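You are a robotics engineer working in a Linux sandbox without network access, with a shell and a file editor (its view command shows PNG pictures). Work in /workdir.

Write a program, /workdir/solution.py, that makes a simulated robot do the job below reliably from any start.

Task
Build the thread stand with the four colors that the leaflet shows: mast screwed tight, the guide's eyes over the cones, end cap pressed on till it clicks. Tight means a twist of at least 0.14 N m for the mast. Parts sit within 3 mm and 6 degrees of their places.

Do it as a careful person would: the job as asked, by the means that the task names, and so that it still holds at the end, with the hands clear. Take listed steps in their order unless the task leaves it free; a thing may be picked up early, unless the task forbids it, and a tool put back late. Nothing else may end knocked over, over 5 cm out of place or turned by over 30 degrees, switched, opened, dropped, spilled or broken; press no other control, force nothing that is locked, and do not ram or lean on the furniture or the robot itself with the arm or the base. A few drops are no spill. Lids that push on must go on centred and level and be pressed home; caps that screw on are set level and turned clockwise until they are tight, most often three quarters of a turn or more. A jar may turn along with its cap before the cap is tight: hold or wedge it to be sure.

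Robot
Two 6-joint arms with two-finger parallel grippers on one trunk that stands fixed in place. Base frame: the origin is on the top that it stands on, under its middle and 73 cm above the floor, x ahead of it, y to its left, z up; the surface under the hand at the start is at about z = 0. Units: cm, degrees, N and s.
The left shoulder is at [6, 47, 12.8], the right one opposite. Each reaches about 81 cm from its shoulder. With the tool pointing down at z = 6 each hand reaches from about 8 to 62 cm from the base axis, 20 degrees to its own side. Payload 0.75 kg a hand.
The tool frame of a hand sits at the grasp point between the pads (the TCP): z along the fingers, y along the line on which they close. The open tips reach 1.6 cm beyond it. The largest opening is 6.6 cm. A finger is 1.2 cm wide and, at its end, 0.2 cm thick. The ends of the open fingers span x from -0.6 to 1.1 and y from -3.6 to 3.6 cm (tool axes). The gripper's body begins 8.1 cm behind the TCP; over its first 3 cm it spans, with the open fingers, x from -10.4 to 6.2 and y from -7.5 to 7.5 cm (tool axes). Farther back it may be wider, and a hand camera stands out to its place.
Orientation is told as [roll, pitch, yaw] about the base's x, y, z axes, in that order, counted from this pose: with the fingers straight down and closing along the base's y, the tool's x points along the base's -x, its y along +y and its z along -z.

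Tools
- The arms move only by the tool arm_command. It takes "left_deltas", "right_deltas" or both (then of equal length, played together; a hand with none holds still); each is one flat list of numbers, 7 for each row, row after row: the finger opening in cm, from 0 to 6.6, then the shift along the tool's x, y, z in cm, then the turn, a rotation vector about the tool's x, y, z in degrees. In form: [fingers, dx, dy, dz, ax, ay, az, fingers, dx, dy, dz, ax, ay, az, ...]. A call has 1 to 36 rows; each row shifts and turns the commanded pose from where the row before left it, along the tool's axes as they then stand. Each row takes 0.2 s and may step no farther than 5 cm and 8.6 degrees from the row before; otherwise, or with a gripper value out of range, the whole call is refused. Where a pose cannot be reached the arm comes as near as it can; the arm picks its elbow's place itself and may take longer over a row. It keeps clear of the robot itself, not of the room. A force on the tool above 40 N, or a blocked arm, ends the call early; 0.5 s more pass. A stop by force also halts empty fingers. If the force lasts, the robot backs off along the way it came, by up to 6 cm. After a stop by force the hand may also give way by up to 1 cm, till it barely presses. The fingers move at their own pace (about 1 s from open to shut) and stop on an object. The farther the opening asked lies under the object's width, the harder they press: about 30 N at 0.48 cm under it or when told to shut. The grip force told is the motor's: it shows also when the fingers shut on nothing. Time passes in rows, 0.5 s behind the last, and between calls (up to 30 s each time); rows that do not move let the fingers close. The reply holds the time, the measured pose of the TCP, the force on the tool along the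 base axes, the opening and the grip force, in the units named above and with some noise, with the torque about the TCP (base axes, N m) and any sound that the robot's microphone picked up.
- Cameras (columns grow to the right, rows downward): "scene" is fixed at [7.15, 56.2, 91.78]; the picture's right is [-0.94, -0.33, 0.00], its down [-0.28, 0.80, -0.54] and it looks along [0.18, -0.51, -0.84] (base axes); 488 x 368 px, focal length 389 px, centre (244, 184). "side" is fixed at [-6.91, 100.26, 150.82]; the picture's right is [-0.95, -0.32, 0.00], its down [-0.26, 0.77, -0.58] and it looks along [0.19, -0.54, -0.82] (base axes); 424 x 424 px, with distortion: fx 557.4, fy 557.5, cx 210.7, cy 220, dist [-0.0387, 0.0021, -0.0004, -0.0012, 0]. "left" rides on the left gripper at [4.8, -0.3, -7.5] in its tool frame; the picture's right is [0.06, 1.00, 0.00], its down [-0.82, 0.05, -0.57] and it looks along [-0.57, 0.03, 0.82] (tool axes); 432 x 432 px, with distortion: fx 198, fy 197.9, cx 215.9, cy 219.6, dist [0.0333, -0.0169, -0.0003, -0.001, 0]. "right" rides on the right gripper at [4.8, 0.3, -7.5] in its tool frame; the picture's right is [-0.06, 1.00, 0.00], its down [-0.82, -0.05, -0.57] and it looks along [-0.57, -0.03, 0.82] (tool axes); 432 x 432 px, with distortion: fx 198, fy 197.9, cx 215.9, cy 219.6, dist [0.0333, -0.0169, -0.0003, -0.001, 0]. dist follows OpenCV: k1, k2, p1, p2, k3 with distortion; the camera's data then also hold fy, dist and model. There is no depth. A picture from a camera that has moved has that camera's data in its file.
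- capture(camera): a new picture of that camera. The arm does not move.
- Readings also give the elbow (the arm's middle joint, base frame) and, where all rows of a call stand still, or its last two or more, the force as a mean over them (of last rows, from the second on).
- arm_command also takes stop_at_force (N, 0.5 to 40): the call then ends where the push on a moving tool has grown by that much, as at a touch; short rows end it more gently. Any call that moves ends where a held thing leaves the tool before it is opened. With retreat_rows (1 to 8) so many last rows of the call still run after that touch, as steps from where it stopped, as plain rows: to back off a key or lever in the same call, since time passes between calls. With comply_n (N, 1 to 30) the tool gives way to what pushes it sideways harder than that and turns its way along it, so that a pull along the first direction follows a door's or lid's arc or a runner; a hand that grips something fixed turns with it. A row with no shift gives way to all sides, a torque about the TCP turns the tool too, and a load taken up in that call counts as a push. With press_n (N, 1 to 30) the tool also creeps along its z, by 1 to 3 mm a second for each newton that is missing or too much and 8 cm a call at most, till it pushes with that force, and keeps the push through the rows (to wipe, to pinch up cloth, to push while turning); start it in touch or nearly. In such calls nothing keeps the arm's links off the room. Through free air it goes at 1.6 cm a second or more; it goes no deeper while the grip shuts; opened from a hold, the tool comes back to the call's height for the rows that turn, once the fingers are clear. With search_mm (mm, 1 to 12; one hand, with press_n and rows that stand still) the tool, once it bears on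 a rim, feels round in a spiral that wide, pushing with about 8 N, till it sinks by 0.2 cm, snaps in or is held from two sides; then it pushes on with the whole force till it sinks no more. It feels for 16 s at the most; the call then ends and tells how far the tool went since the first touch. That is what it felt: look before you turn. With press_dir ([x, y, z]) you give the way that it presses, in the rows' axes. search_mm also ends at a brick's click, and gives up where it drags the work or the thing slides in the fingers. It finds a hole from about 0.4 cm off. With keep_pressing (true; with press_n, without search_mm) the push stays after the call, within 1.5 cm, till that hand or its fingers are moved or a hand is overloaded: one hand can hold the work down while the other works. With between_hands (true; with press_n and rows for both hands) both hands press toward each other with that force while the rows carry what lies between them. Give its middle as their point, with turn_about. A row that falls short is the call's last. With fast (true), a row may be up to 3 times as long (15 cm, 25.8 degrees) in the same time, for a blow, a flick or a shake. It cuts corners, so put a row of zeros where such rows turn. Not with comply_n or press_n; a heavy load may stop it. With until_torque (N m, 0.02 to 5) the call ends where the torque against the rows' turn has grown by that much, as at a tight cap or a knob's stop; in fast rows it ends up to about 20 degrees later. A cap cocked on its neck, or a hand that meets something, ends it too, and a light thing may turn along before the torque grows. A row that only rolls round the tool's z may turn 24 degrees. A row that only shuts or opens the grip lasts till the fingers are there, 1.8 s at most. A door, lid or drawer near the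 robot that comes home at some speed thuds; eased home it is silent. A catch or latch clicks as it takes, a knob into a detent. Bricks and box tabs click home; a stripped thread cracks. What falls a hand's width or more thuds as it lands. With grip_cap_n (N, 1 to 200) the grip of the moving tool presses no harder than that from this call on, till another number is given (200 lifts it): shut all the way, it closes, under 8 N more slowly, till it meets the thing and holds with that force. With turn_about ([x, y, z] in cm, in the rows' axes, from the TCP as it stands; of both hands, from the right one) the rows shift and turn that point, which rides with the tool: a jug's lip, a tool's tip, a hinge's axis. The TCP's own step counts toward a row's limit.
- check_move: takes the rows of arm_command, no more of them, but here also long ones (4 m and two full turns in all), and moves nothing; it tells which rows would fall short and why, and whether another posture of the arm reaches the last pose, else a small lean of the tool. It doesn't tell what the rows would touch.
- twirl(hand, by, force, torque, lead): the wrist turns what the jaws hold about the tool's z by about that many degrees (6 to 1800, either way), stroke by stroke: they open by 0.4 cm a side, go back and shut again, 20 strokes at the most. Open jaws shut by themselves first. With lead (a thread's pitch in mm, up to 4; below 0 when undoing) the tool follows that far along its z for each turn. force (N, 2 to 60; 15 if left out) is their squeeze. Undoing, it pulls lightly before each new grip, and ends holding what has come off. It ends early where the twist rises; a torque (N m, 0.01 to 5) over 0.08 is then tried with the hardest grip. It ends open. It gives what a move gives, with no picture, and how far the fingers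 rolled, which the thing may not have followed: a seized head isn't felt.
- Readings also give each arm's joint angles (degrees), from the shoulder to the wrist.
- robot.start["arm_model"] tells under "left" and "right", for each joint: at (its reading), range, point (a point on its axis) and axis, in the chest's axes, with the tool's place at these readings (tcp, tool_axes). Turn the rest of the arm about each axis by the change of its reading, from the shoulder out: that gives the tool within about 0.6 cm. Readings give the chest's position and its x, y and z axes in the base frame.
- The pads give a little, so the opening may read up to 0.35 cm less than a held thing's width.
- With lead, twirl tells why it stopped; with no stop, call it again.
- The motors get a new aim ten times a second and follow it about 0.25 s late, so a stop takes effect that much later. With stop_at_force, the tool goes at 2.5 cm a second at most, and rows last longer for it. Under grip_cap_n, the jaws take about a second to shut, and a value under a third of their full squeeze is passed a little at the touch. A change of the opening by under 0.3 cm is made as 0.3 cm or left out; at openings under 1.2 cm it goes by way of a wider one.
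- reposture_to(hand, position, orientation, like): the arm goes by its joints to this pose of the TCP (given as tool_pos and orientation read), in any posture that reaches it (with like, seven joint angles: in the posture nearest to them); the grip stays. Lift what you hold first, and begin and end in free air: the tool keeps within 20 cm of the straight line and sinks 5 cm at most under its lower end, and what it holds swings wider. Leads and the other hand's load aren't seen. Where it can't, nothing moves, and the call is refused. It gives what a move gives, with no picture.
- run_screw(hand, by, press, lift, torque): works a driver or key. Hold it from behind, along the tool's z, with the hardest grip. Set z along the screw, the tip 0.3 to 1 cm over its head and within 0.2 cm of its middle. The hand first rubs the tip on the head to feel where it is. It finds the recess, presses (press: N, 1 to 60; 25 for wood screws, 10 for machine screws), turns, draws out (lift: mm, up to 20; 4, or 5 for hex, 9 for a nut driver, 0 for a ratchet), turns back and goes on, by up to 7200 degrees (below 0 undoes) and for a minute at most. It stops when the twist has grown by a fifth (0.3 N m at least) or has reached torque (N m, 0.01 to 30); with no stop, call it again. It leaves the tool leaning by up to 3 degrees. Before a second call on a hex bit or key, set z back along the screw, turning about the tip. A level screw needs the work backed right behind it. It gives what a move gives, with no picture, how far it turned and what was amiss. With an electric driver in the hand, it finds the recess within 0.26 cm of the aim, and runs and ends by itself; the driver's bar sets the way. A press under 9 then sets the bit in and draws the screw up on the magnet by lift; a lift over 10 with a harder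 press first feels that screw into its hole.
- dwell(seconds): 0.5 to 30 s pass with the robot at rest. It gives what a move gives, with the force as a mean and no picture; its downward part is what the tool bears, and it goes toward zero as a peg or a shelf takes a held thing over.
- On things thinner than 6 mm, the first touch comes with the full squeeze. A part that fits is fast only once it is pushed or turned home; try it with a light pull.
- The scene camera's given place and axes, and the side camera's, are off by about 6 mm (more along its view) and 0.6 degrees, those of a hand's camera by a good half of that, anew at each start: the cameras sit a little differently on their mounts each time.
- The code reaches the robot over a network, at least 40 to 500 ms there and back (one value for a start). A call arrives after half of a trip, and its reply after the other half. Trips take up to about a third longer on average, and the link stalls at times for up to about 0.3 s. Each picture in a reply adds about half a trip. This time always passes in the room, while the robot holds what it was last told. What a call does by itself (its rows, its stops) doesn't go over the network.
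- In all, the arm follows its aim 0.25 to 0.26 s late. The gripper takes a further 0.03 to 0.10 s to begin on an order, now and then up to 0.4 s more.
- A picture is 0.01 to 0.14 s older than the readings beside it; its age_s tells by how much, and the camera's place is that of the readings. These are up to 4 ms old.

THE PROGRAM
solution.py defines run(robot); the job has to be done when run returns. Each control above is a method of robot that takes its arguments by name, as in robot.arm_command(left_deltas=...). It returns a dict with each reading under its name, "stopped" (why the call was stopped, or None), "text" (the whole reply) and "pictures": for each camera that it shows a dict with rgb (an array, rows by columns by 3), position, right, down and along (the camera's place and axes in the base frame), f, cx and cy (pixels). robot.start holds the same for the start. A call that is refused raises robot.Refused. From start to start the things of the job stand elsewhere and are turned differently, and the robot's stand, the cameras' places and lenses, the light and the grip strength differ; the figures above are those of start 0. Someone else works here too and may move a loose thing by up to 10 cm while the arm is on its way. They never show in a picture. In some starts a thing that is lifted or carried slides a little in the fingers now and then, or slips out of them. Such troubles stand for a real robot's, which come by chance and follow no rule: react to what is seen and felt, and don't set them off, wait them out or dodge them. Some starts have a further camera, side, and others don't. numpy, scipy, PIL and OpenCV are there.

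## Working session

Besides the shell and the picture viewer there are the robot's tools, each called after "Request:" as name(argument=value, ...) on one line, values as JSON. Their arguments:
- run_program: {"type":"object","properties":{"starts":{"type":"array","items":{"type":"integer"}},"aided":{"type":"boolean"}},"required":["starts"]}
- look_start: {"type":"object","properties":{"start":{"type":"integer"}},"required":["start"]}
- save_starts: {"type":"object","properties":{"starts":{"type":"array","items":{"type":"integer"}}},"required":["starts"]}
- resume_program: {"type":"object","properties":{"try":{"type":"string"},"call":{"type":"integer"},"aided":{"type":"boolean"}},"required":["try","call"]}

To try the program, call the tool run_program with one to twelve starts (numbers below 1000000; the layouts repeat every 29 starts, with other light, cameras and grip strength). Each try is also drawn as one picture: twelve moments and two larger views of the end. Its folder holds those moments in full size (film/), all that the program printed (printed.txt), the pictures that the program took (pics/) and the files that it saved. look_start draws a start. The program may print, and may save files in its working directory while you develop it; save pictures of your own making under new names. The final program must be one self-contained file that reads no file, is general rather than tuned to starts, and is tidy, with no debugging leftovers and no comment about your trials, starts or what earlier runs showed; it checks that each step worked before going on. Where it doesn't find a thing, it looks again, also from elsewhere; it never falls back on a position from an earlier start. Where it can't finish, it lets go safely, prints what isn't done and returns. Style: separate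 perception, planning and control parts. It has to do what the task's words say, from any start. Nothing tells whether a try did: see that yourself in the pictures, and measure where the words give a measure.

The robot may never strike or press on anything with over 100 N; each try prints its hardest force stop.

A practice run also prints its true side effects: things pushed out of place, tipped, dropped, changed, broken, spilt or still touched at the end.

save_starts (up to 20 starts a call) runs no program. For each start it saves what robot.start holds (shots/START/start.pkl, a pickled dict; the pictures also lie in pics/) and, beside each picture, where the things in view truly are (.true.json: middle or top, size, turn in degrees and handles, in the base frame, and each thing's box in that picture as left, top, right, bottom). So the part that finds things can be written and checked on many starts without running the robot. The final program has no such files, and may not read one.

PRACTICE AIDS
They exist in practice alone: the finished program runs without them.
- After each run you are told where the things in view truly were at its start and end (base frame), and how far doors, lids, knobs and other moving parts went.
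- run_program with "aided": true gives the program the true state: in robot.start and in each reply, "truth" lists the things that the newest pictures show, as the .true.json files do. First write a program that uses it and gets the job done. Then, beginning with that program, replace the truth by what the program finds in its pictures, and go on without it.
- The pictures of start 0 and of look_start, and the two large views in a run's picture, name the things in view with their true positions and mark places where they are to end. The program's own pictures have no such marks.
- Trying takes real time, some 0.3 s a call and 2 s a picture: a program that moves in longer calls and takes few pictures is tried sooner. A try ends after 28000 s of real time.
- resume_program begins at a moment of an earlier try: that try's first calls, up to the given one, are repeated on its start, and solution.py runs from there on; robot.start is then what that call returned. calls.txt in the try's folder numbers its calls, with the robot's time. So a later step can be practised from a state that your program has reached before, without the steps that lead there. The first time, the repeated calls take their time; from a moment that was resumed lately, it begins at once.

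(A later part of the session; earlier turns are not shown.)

View /workdir/v/m.png

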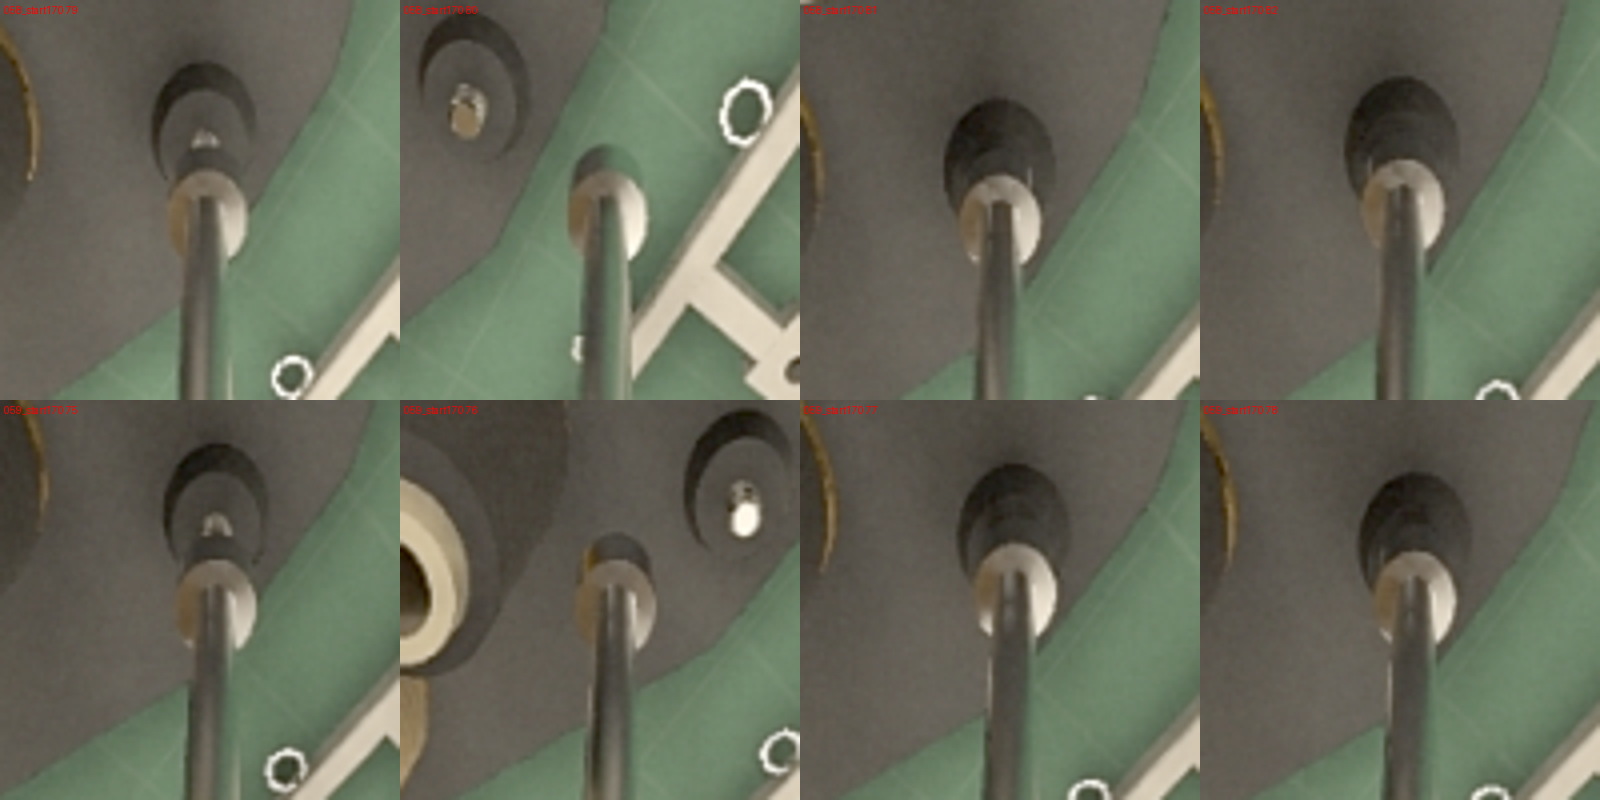

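```bash
cd /workdir && cat src/85_job.py
```

```text
# ======================================================================================
# Control: the assembly
# ======================================================================================
TIGHT = 0.27  # N m as read at the wrist, with its friction; the mast needs 0.14
FIRMEST_PUSH = 33.0  # N
FEELING_STEP = 0.22
ALIGNED = 1.6  # degrees between the guide's bar and the row of cones


def has_slid(before, after):
    """Whether two poses of a held part differ by more than their measuring does."""
    change = before.inverse() @ after
    return abs(change.p[2]) > 0.4 or change.tilt > 5


class Assembler(Worker):
    """Fits the parts to the base."""

    def aim(self, arm, step):
        """Looks at the load and at what it goes onto: its pose on the seat, as this arm reckons places.
        A mast that is screwed on moves with the base."""
        room, hover, view = self.room, arm.pose, self.look(arm)
        base, support, with_base = room.one(BASE), room.one(step.support), False
        for turn, shift in enumerate(peeks(self.space(arm), view, support)):
            if turn or shift.any():
                self.slide(arm, hover, hover.shifted(shift))
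                view = self.look(arm)
            if support is not base:
                with_base |= room.refit(base, [view]) and support.screwed
            if room.refit(support, [view]):
                break
        else:
            if not with_base:
                raise Trouble(f"the {step.support.name} is not where it was")
        seat = Pose(support.pose(step.on_support), base.pose.R)
        seat, held = arm.pose @ view.tool.inverse() @ seat, arm.pose @ arm.load.pose
        return Pose(seat.p, swing(held.axis, seat.axis) @ held.R) if step.shape.spins else seat

    def feel(self, arm, foot, top, up, play):
        """Lowers the tool in small steps, keeping its point `foot` centred, past the pose `top` at which that
        meets a pin. Returns whether it went on, and how far off centre it was when it last went freely."""
        q = arm.solve(top)
        if q is None:
            raise Trouble("the pin is out of reach")
        down = arm.steer(q, foot) @ -up
        self.hands.follow({arm: np.array([arm.q, q - HOVER * down, q - 1.0 * down])}, 1.0)
        lag, pauses, offset, miss = 0.0, 5, np.zeros(3), arm.pose(foot) - top(foot)
        while lag < (0.25 if miss @ up < 0.12 else 0.7) and miss @ up > -0.5 and arm.force @ up < 20:
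            height, side = miss @ up, miss - up * (miss @ up)
            if lag < 0.1 or height > 0.12:
                offset = side
            pause = pauses > 0 and np.linalg.norm(side) > 0.65 * play and 0.02 < height < 0.4
            pauses, step = pauses - pause, 0.0 if pause else FEELING_STEP
            self.hands.nudge(arm, -side - up * step, foot)
            miss = arm.pose(foot) - top(foot)
            sunk = height - miss @ up
            lag = 0.0 if sunk > 0.6 * FEELING_STEP else max(0.0, lag + 0.73 * step - sunk)
        return miss @ up <= -0.5, offset

    def still_held(self, arm, pose):
        """Looks whether the load is at this pose in the fingers."""
        self.look(arm)
        return not (arm.load.doubted or has_slid(pose, arm.load.pose))

    def lower(self, arm, seat):
        """Takes a load that has gone onto its pin down to its seat; tells whether it got there.
        The mast is pushed on a little: beside its stud, it would sink farther."""
        before, is_mast = arm.load.pose, arm.load.shape is MAST
        if not self.still_held(arm, before):
            return False
        side = seat.local(arm.pose(before.p))[:2]
        self.slide(arm, seat @ Pose((*side, -0.3)) @ before.inverse(), speed=0.9, free=False)
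        for _ in range(2 * is_mast):
            self.slide(arm, arm.pose.shifted(-0.4 * seat.axis), speed=0.9, free=False)
        height = seat.local(arm.pose(before.p))[2]
        return (abs(height) < 0.45 if is_mast else height < 0.8) and self.still_held(arm, before)

    def start_thread(self, arm):
        """Turns the mast that has just been set on its stud, so that the thread holds it upright."""
        mast = arm.pose @ arm.load.pose
        tools = strokes(Space(self.room, arm, arm.opening), mast.shifted(-0.15 * mast.axis), arm.load.pose.inverse())[0]
        if len(tools) > 1:
            path = np.array([arm.solve(tool) for tool in tools[:17]])
            self.hands.follow({arm: path}, 3.0, free=False, until_torque=0.1)

    def insert(self, arm, step, tool):
        """Puts the load on its seat, feeling round for the pin if it misses, unless it slides in the fingers."""
        handling, up, planned = step.handling, self.room.one(BASE).pose.axis, arm.load.pose
        hover = tool.shifted(up * (handling.entry + HOVER))
        self.travel(arm, self.space(arm).drawn_in(hover.shifted(up * HOVER), (0, 0.6, 1.2, 1.8)) or hover)
        search, self.hands.heard = Search(handling.play), ""
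        for _ in range(20):
            seat, aimed = self.aim(arm, step), search.likeliest()
            if arm.load.doubted or has_slid(planned, arm.load.pose):
                return
            top = (seat @ arm.load.pose.inverse()).shifted(aimed + up * handling.entry)
            on, offset = self.feel(arm, arm.load.pose.p, top, up, handling.play)
            if on and self.lower(arm, seat):
                break
            search.missed(aimed + offset)
            self.slide(arm, arm.pose.shifted(up * (HOVER + (top.p - arm.pose.p) @ up)), speed=1.0)
        else:
            raise Trouble(f"the {step.shape.name} does not go onto its pin")
        if step.shape is MAST:
            self.start_thread(arm)
        base = self.room.one(BASE)
        view = self.release(arm, Pose(self.room.one(step.support).pose(step.on_support), seat.R))
        self.room.refit(base, [view])

    def seated(self, step):
        """Whether the step's part is on its seat; from then on it moves with the base."""
        base = self.room.one(BASE).pose
        for part in self.room.all(step.shape):
            if step.accepts(base, part.pose):
                part.seat = base.inverse() @ part.pose
                return True
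        return False

    def fetch(self, step):
        """Picks up a part for a step, in the best hold to which an arm finds a way."""
        if step.shape is CAP:
            self.inspect(self.room.one(CAP))
        planner, barred = Planner(self.room, self.arms, step), set()
        while True:
            part, arm, hold, tool = planner.grasp(barred)
            try:
                return self.pick(part, arm, hold, tool, planner.lift(part.pose))
            except Blocked:
                barred.add((part, arm, hold))

    def fit(self, step):
        """Brings a part to its seat, from wherever it lies or is held."""
        for _ in range(8):
            if self.seated(step):
                return
            if not any(arm.load for arm in self.arms):
                self.fetch(step)
            for arm in [arm for arm in self.arms if arm.load]:
                self.park(self.hands.other(arm))
                planner, hold = Planner(self.room, self.arms, step), held(arm.load, arm.width)
                tool, final = (planner.aside(arm, hold), False) if arm.load.doubted else planner.destination(arm, hold)
                if final:
                    self.insert(arm, step, tool)
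                else:
                    self.put_down(arm, tool)
        raise Trouble(f"the {step.shape.name} does not sit right")

    def straddle(self, mast):
        """Brings open fingers round the mast's collar. Returns the arm, its hold and the tool poses of a stroke."""
        room, base = self.room, self.room.one(BASE)
        arm, hold = screwing_plan(room, self.arms, mast)
        self.park(self.hands.other(arm))
        arm.grip, space = hold.wide, Space(room, arm, hold.wide, ignore=mast)
        tools = stroke(space, mast.pose, hold.pose)
        self.travel(arm, space.backed(tools[len(tools) // 2]))
        view = self.look(arm)
        if not (room.refit(base, [view]) and room.refit(mast, [view])):
            raise Trouble("the mast is not where it was")
        tools = stroke(space, arm.pose @ view.tool.inverse() @ thread_axis(base.pose, mast.pose), hold.pose)
        if len(tools) < 3:
            raise Trouble("the mast is out of reach")
        self.slide(arm, tools[len(tools) // 2])
        return arm, hold, tools

    def tighten(self, arm, path):
        """Turns on in small steps with the hardest grip; tells whether the mast got tight.
        It gives up if the collar starts to roll out of the fingers."""
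        twists, width = [], arm.opening
        for q in joint_steps(path, 2)[1:]:
            self.hands.send({arm: arm.rows([q]) + arm.still(2)})
            twists.append(-arm.torque @ arm.pose.axis)
            if arm.opening < width - 0.12 or len(twists) >= 8 and max(twists[-3:]) < 0.1:
                break
            if twists[-1] >= TIGHT or sum(twist > 0.7 * TIGHT for twist in twists) >= 4:
                return True
        return False

    def turn_mast(self, arm, hold, tools, firmly):
        """One stroke. Returns whether the mast resisted it, and how far the closing fingers were drawn aside."""
        hands, path = self.hands, np.array([arm.solve(tool) for tool in tools])
        hands.follow({arm: np.vstack([arm.q, path[joint_distance(path, arm.q).argmin()::-1]])}, 4.2)
        self.settle(arm, tools[0], 0.12)
        hands.set_grip(arm, 0, grip_cap_n=200 if firmly else 12)
        if abs(arm.opening - hold.width) > 0.7:
            raise Trouble("the fingers did not close on the mast as they should")
        drawn, path = abs(tools[0].local(arm.pose.p)[1]), path - path[0] + arm.q
        resisted = self.tighten(arm, path) if firmly else hands.follow({arm: path}, 4.2, free=False, until_torque=0.06)
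        hands.relax(arm)
        hands.set_grip(arm, hold.wide, grip_cap_n=200)
        arm.resume()
        return resisted, drawn

    def screw(self):
        """Turns the mast home stroke by stroke with a light grip, then tight with a hard one.
        If the fingers find it off their middle, the base has crept, and the hand takes aim again."""
        room, mast, base = self.room, self.room.one(MAST), self.room.one(BASE)
        arm, hold, tools = self.straddle(mast)
        snug = False
        for _ in range(40):
            resisted, drawn = self.turn_mast(arm, hold, tools, firmly=snug)
            mast.screwed, snug = snug and resisted, resisted
            if mast.screwed:
                break
            if drawn > 0.22:
                self.back_off(arm)
                arm, hold, tools = self.straddle(mast)
        self.back_off(arm)
        room.place(mast, base.pose @ Pose(BOSS + UP * MAST_SEATED))
        view = self.look(arm)
        if not (room.refit(base, [view]) and mast.screwed):
            raise Trouble("the mast does not get tight")
        room.refit(mast, [view])

    def clicked(self):
        return "snap" in self.hands.heard or "click" in self.hands.heard

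    def press_cap(self):
        """Presses on the cap's dome with the shut finger tips, harder and harder, till it clicks."""
        room, hands = self.room, self.hands
        cap, up = room.one(CAP), room.one(BASE).pose.axis
        arm, hold = touching_plan(room, self.arms, cap, DOME_HOLDS)
        self.park(hands.other(arm))
        arm.grip, tool, before = hold.wide, cap.pose @ hold.pose, cap.middle
        self.travel(arm, self.space(arm).backed(tool))
        view = self.look(arm)
        if not room.refit(cap, [view]):
            raise Trouble("the end cap is not where it was")
        tool = arm.pose @ view.tool.inverse() @ tool.shifted(cap.middle - before + 0.2 * up)
        hands.set_grip(arm, 0)
        self.feel(arm, hold.pose.local(UP * CAP_HEIGHT), tool, up, 0.3)
        q = arm.q
        for force in range(6, 49, 3):
            if not self.clicked() and arm.force @ up < FIRMEST_PUSH:
                hands.send({arm: arm.rows([q + arm.bend(q, -force * up)]) + arm.still(2)})
        hands.relax(arm)
        self.back_off(arm)
        if not self.clicked():
            raise Trouble("the end cap does not click")

    def align_guide(self):
        """Checks that the guide's eyes are over the cones. If not, the fingers shut where its bar should be."""
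        room, hands = self.room, self.hands
        guide, base = room.one(GUIDE), room.one(BASE)
        arm, hold = touching_plan(room, self.arms, guide, BAR_HOLDS)
        self.park(hands.other(arm))
        arm.grip = hold.wide
        self.travel(arm, self.space(arm).backed(guide.pose @ hold.pose))
        for tolerance in (ALIGNED, ALIGNED, ALIGNED, 2 * ALIGNED):
            view = self.look(arm)
            room.refit(base, [view])
            if not room.refit(guide, [view]):
                raise Trouble("the thread guide is not where it was")
            if abs(guide.seat.yaw) < tolerance:
                return
            tool = arm.pose @ view.tool.inverse() @ guide.pose @ flat_pose(0, 0, 0, -guide.seat.yaw) @ hold.pose
            self.slide(arm, tool)
            self.settle(arm, tool, 0.1)
            hands.set_grip(arm, 0, grip_cap_n=8)
            hands.set_grip(arm, hold.wide, grip_cap_n=200)
            self.back_off(arm)
        raise Trouble("the guide's eyes are not over the cones")

    def do(self, step):
        self.fit(step)
        if step.shape is MAST:
            self.screw()
        elif step.shape is CAP:
            if not self.clicked():
                self.press_cap()
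            self.align_guide()

    def read_leaflet(self):
        """Surveys the table until all parts are found and the leaflet's colours are plain."""
        views = self.first_survey()
        for turn in range(1, 5):
            leaflets = self.room.all(LEAFLET)
            colours = read_colours(views, leaflets[0].pose, self.room.parts) if leaflets else None
            if colours and (turn > 2 or all(len(self.room.all(shape)) >= count for shape, count in INVENTORY.items())):
                return colours
            views = views + self.survey(turn)
        raise Trouble("the leaflet can't be read")

    def persist(self, step, troubles):
        """Does a step; after trouble it looks over the table and takes the step up from what it sees."""
        for attempt in range(6):
            try:
                if attempt:
                    self.recover()
                    self.survey(attempt - 1, step)
                return self.do(step)
            except troubles as trouble:
                print(f"{step.shape.name}: {trouble}")
        raise Trouble(f"gave up on the {step.shape.name}")

    def clear_hands(self, step):
        """Sets down what is still held for a step, and parks both arms."""
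        self.recover()
        for arm in [arm for arm in self.arms if arm.load]:
            self.put_down(arm, Planner(self.room, self.arms, step).aside(arm, held(arm.load, arm.width)))
        for arm in sorted(self.arms, key=lambda arm: abs(arm.pose.p[1])):
            self.park(arm)
```

```bash
cd /workdir && cat src/80_worker.py
```

```text
# ======================================================================================
# Control: looking, picking and placing
# ======================================================================================
# Tool poses (x, y, z, yaw, lean) of the left hand, mirrored for the right one, that overlook the table.
INNER_SURVEY = [(27, 17, 30, -35, 0), (31, 19, 30, -80, -12), (30, 24, 30, 100, 0)]
OUTER_SURVEY = [(26, 20, 30, 10, 15), (35, 30, 30, -20, -7), (36, 38, 31, 80, -5), (30, 47, 31, 30, -10),
                (38, 50, 30, -70, 12)]
PARKING = [(25, 36, 33, -20, 0), (24, 28, 35, -35, 0), (30, 44, 35, -10, 0), (32, 32, 38, -25, 0)]
EMPTY = 0.4  # fingers shut farther than this hold nothing


def mirrored(arm, spot, shift=(0, 0, 0)):
    x, y, z, yaw, lean = spot
    side = 1 if arm.hand == "left" else -1
    return tool_pose(np.array([x, side * y, z]) + shift, side * yaw, lean)


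class Worker:
    """Single moves of the hands among the parts."""

    def __init__(self, robot):
        self.hands = Hands(robot)
        self.arms, self.room = self.hands.arms, Room(self.hands.calibration)

    def space(self, arm):
        return Space(self.room, arm, max(arm.grip, arm.opening), arm.load, extra=[self.hands.other(arm).cloud()])

    def travel(self, arm, pose):
        space, goal = self.space(arm), pose and arm.solve(pose)
        if goal is not None and space.gap(goal, low=True) > 0.3:
            for clearance, speed in ((3.5, 3.6), (1.5, 2.2)):
                path = space.route(arm.q, goal, clearance)
                if path is not None:
                    self.hands.follow({arm: path}, speed)
                    return
        raise Blocked(f"there is no free way for the {arm.hand} hand")

    def slide(self, arm, *poses, speed=2.0, free=True):
        """Moves along straight lines."""
        path = [arm.line(start, goal) for start, goal in zip((arm.pose,) + poses, poses)]
        self.hands.follow({arm: np.vstack(path)}, speed, free)

    def settle(self, arm, pose, tolerance):
        """Brings the fingers to where a pose has them, within a tolerance sideways."""
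        for _ in range(4):
            miss = pose.p - arm.pose.p
            if np.hypot(*miss[:2]) < tolerance and abs(miss[2]) < 0.2:
                return
            self.hands.nudge(arm, miss, (0, 0, 0))

    def park(self, arm):
        spots, space = [mirrored(arm, spot) for spot in PARKING], self.space(arm)
        if min(np.linalg.norm(arm.pose.p - spot.p) for spot in spots) > 2:
            self.travel(arm, max(spots, key=lambda spot: min(space.gap(arm.solve(spot)), 4.0)))

    def back_off(self, arm):
        space = self.space(arm)
        pose = space.backed(arm.pose) or space.backed(arm.pose, BACK_OFF / 2)
        if pose:
            self.slide(arm, pose, speed=1.6, free=False)
            arm.resume()

    def look(self, arm):
        view = self.hands.look(arm)
        if arm.load:
            if arm.opening < EMPTY:
                raise Trouble(f"the {arm.load.shape.name} has slipped out of the fingers")
            if fit_load(view, arm.load, self.room.parts):
                arm.width = arm.opening
            arm.load.doubted = abs(arm.opening - arm.width) > 0.15 or arm.load.unseen > 1
        self.room.check(view)
        return view

    def sweep(self, arms, spots, shift, take):
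        """Pictures from survey poses, which lie above everything on the table."""
        views = []
        for spot in spots:
            self.hands.follow({arm: joint_path([arm.q, arm.solve(mirrored(arm, spot, shift))]) for arm in arms}, 4.2)
            views += [take(arm) for arm in arms]
        return views

    def first_survey(self):
        """Looks over the table, calibrates the arms on the board and finds the parts."""
        hands, calibration = self.hands, self.hands.calibration
        views = [hands.picture(arm) for arm in self.arms]
        hands.follow({arm: joint_path([arm.q, arm.q - [0, 10, 0, 0, 0, 0]]) for arm in self.arms})
        for shift in ((0, 0, 0), (2, 0, 2), (-2, 0, 1)):
            views += self.sweep(self.arms, INNER_SURVEY, np.array(shift), hands.picture)
            calibration.seed_board(views)
            views += self.sweep(self.arms, OUTER_SURVEY, shift + self.board_shift(), hands.picture)
            if calibration.solve(views) > 0.9:
                self.room.take_stock(views)
                return views
        raise Trouble("the arms can't be calibrated on the board")

    def board_shift(self):
        return np.array([0.0, np.clip(self.room.board.p[1], -10, 10), 0.0])

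    def survey(self, turn, step=None):
        """Looks over the table again with the empty hands, from other places for each turn."""
        arms = [arm for arm in self.arms if not arm.load]
        shift = np.array([(0, 0, 2), (3, 0, 2), (-2, 0, 3)][turn % 3])
        for arm in sorted(self.arms, key=lambda arm: abs(arm.pose.p[1])):
            self.park(arm)
        for arm in arms:
            arm.grip = FULL_OPENING
            self.travel(arm, mirrored(arm, INNER_SURVEY[0], shift))
        views = self.sweep(arms, INNER_SURVEY, shift, self.hands.look)
        views += self.sweep(arms, OUTER_SURVEY, shift + self.board_shift(), self.hands.look)
        self.room.take_stock(views, [arm.load.shape for arm in self.arms if arm.load], step)
        return views

    def inspect(self, part):
        """Tells from close by, and from several sides, how a small part lies."""
        arm = min(self.arms, key=lambda arm: flat_distance(arm.chain.shoulder, part.middle))
        self.park(self.hands.other(arm))
        arm.grip, views = FULL_OPENING, []
        for pose in side_views(self.space(arm), part.middle):
            self.travel(arm, pose)
            views.append(self.look(arm))
        floor = np.r_[part.middle[:2], ground_height(self.room.board, part.middle)]
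        self.room.parts.remove(part)
        guessed = [part.pose] + [pose.shifted(floor) for pose in rest_poses(part.shape)]
        fit = fit_resting(views, part.shape, guessed, self.room)
        if not fit.holds():
            raise Trouble(f"the {part.shape.name} is not where it was")
        part.pose = fit.pose
        self.room.parts.append(part)

    def pick(self, part, arm, hold, tool, lift):
        """Picks a part up, unless a last look shows that it has to be planned anew."""
        self.park(self.hands.other(arm))
        arm.grip, before = hold.wide, part.pose
        self.travel(arm, self.space(arm).backed(tool))
        views = [self.look(arm)]
        if not self.room.refit(part, views) and filling(views, part.shape, part.pose, self.room.others(part))[1] < 0.45:
            raise Trouble(f"the {part.shape.name} is not where it was")
        planned, tool = tool, part.pose @ before.inverse() @ tool
        if np.linalg.norm(tool.p - planned.p) > 1.0:
            return
        self.slide(arm, tool @ Pose((0, 0, -0.5)))
        self.settle(arm, tool, 0.18)
        self.hands.set_grip(arm, 0)
        if abs(arm.opening - hold.width) > 0.7:
            raise Trouble(f"the fingers did not close on the {part.shape.name} as they should")
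        self.take_over(arm, part, tool.p)
        righted = arm.pose.turned(rotvec(swing(part.pose.axis, lift)) * (part.shape is MAST), part.pose.p)
        self.slide(arm, righted, righted.shifted(lift), speed=1.2)
        self.look(arm)

    def take_over(self, arm, part, grasped):
        """Makes a part the arm's load. The fingers have centred its point `grasped` between them."""
        self.room.parts.remove(part)
        pose = (arm.pose.inverse() @ part.pose).shifted([0, -arm.pose.local(grasped)[1], 0])
        arm.load, arm.width = Part(part.shape, pose), arm.opening

    def release(self, arm, pose):
        """Lets go of the load, which should come to rest at a pose, and sees where it is."""
        part = Part(arm.load.shape, pose)
        self.hands.relax(arm)
        arm.load = None
        self.room.parts.append(part)
        self.hands.set_grip(arm, arm.opening + 1.5)
        arm.resume()
        self.back_off(arm)
        view = self.hands.look(arm)
        if not self.room.refit(part, [view]):
            self.room.parts.remove(part)
            raise Trouble(f"the {part.shape.name} is not where it was put")
        return view

    def put_down(self, arm, tool):
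        self.travel(arm, tool.raised(LIFT))
        self.look(arm)
        ground = ground_height(self.room.board, tool.p)
        tool = tool.raised(ground - (tool @ arm.load.pose)(arm.load.shape.corners)[:, 2].min())
        self.slide(arm, tool.raised(0.6))
        self.slide(arm, tool.raised(-0.35), speed=0.5, free=False)
        pose = arm.pose @ arm.load.pose
        self.release(arm, pose if pose.tilt > 45 else flat_pose(*pose.p[:2], ground, pose.yaw))

    def recover(self):
        """After trouble: forgets a load that is gone, opens empty hands and draws them clear."""
        self.hands.send({arm: arm.still() for arm in self.arms}, grip_cap_n=200)
        for arm in self.arms:
            if arm.opening < EMPTY:
                arm.load = None
            if not arm.load and arm.grip == 0:
                self.hands.relax(arm)
                self.hands.set_grip(arm, arm.opening + 2)
            if arm.load:
                fit_load(self.hands.look(arm), arm.load, self.room.parts)
            if arm.load and self.space(arm).gap(arm.q) < 1:
                poses = [arm.pose.raised(height) for height in np.arange(0, HANDLING[arm.load.shape].entry + 3, 0.5)]
                self.slide(arm, [pose for pose in poses if arm.solve(pose) is not None][-1], speed=1.2, free=False)
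            elif not arm.load and self.space(arm).gap(arm.q) < 2.5:
                self.back_off(arm)
            arm.resume()
```

```bash
cd /workdir && cat src/70_control.py
```

```text
# ======================================================================================
# Control: moving soft arms accurately
# ======================================================================================
class Arm:
    """One arm. Its joints trail their commands by a sag and by a play that follows the last move."""
    SAG = np.array([0.0, -0.88, -0.45, 0.0, 0.0, 0.0])
    PLAY = np.array([0.16, 0.75, 0.38, 0.17, 0.17, 0.16])
    FINE = np.array([0.0, 0.3, 0.3, 1.0, 1.0, 0.0])  # how fit each joint is for small steps
    STIFFNESS = np.array([43.0, 265.0, 227.0, 10.4, 37.0, 10.4])  # N m a radian

    def __init__(self, hand, calibration):
        self.hand, self.calibration, self.chain = hand, calibration, calibration.chains[hand]
        self.way, self.aim = np.zeros(6), None
        self.grip, self.load, self.width = FULL_OPENING, None, None

    def note(self, reply):
        turn = Rotation.from_euler("xyz", reply[self.hand + "_orientation"], degrees=True).as_matrix()
        self.read = Pose(reply[self.hand + "_tool_pos"], turn @ TOOL_DOWN)
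        self.opening = reply[self.hand + "_opening"]
        self.force = np.array(reply[self.hand + "_contact_force"])
        self.torque = np.array(reply[self.hand + "_torque"])
        joints, finer = np.array(reply[self.hand + "_joint angles"])[Chain.JOINTS], self.chain.inverse(self.read)
        self.read_q = finer if finer is not None and np.abs(finer - joints).max() < 2 else joints

    def resume(self):
        """Takes the command to be where a free arm's would be."""
        self.aim = self.read_q + self.SAG + self.way * self.PLAY

    @property
    def q(self):
        return self.read_q + self.calibration.offsets(self.hand, self.read_q)

    @property
    def pose(self):
        return self.place(self.q)[0]

    def place(self, q):
        """The true tool pose and a point on each joint's axis, for true joint angles."""
        tool, _, joints = self.chain.forward(q)
        return tool.shifted(self.calibration.shift(self.hand)), joints

    def solve(self, pose):
        return self.chain.inverse(pose.shifted(-self.calibration.shift(self.hand)))

    def line(self, start, goal):
        """Postures along a straight line between two tool poses."""
        count = int(max(np.linalg.norm(goal.p - start.p), np.linalg.norm(rotvec(start.R.T @ goal.R)) / 4) / 1.5) + 2
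        path = [self.solve(start.toward(goal, share)) for share in np.linspace(0, 1, count)]
        if any(q is None for q in path):
            raise Trouble("a place is out of reach")

    def steer(self, q, point):
        """The joints' steps for each cm that a point of the tool is to go along x, y and z."""
        tool, axes, joints = self.chain.forward(q)
        return self.FINE[:, None] * np.linalg.pinv(Chain.jacobian(axes, joints, tool(point))[3:] * self.FINE)

    def bend(self, q, force):
        """How far the joints' command must lie beyond a posture for the tool to push with a force."""
        tool, axes, joints = self.chain.forward(q)
        return np.degrees(cross(axes, tool.p - joints) @ force / 100 / self.STIFFNESS)

    def cloud(self):
        tool, joints = self.place(self.q)
        links = np.vstack([np.linspace(joints[1], joints[2], 12), np.linspace(joints[2], joints[4], 12)])
        hand = np.vstack([HAND_BODY.cloud[::5], finger_shape(round(self.opening, 1)).cloud[::3]])
        return np.vstack([tool(hand)] + [links + 4 * side for side in np.vstack([np.eye(3), -np.eye(3)])])

    def paced(self, path, speed):
        """The path cut into rows of at most `speed` cm, with a gentle start and end."""
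        poses = [self.chain.forward(q)[0] for q in path]
        length = np.r_[0, np.cumsum([max(np.linalg.norm(b.p - a.p), 0.55 * np.linalg.norm(rotvec(a.R.T @ b.R)), 1e-6)
                                     for a, b in zip(poses, poses[1:])])]
        steps = next(s for s in (np.minimum(np.minimum(np.arange(1, n + 1), np.arange(n, 0, -1) - 0.4) / 2.5, 1)
                                 for n in itertools.count(1)) if speed * s.sum() >= length[-1])
        at = np.cumsum(steps) / steps.sum() * length[-1]
        return np.stack([np.interp(at, length, path[:, j]) for j in range(6)], 1)

    def rows(self, postures):
        """The rows that take the arm through these true postures."""
        rows, last, pose = [], self.q, self.chain.forward(self.aim)[0]
        for q in postures:
            moves = np.abs(q - last) > 0.15 * self.PLAY
            self.way, last = np.where(moves, np.sign(q - last), self.way), np.where(moves, q, last)
            offsets = self.calibration.offsets(self.hand, q - self.calibration.offsets(self.hand, q))
            self.aim = q - offsets + self.SAG + self.way * self.PLAY
            goal = self.chain.forward(self.aim)[0]
            count = int(max(np.linalg.norm(goal.p - pose.p) / 4.9, np.linalg.norm(rotvec(pose.R.T @ goal.R)) / 8.5)) + 1
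            for k in range(count):
                step = pose.toward(goal, k / count).inverse() @ pose.toward(goal, (k + 1) / count)
                rows.append([self.grip, *step.p, *rotvec(step.R)])
            pose = goal
        return rows

    def still(self, count=1):
        return [[self.grip, 0, 0, 0, 0, 0, 0]] * count


class Hands:
    """Both arms and their cameras."""

    def __init__(self, robot):
        self.robot = robot
        self.calibration = Calibration({hand: Chain(robot.start, hand) for hand in ("left", "right")})
        self.arms = self.left, self.right = [Arm(hand, self.calibration) for hand in ("left", "right")]
        self.gains = {hand: np.ones(3) for hand in ("left", "right")}
        self.heard = ""
        self.note(robot.start)
        for arm in self.arms:
            arm.resume()

    def other(self, arm):
        return self.right if arm is self.left else self.left

    def note(self, reply):
        self.heard += str(reply.get("heard") or "")
        for arm in self.arms:
            arm.note(reply)
        return reply

    def send(self, rows, **options):
        """Plays rows for one or both arms; tells whether they ended at the torque asked for."""
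        count = max(len(own) for own in rows.values())
        rows = {arm: own + arm.still(count - len(own)) for arm, own in rows.items()}
        for first in range(0, count, 36):
            deltas = {arm.hand + "_deltas": [float(v) for row in own[first:first + 36] for v in row]
                      for arm, own in rows.items()}
            stopped = self.note(self.robot.arm_command(**deltas, **options))["stopped"]
            if stopped:
                for arm in rows:
                    arm.way, arm.aim = np.zeros(6), arm.read_q.copy()
                if "until_torque" in options and "torque" in stopped:
                    return True
                raise Trouble(stopped)
        return False

    def follow(self, paths, speed=3.5, free=True, **options):
        """Moves arms along paths of true postures. `free` tells that nothing is in the way."""
        stopped = self.send({arm: arm.rows(arm.paced(path, speed)) for arm, path in paths.items()}, **options)
        if free and not stopped:
            for arm in paths:
                arm.resume()
        return stopped

    def set_grip(self, arm, opening, **options):
        arm.grip = float(np.clip(opening, 0, FULL_OPENING))
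        self.send({arm: arm.still(2)}, **options)

    def relax(self, arm):
        """Takes out of the command whatever pushes on the work, so that nothing springs on release."""
        arm.way = np.zeros(6)
        self.send({arm: arm.rows([arm.q]) + arm.still()})

    def nudge(self, arm, shift, point):
        """A small step of a point of the tool. It goes most of the way sideways, so as not to overshoot."""
        q, arm.way = arm.q, arm.way * (arm.FINE > 0)
        self.follow({arm: np.array([q, q + arm.steer(q, point) @ (shift * [0.8, 0.8, 1.0])])})

    def picture(self, arm):
        picture = self.robot.capture(camera=arm.hand)["pictures"][arm.hand]
        view = View(picture, arm.hand, arm.read_q, arm.read, arm.opening)
        self.gains[arm.hand] = view.balance(self.gains[arm.hand])
        return view

    def look(self, arm):
        view = self.picture(arm)
        self.calibration.add(view)
        return view
```

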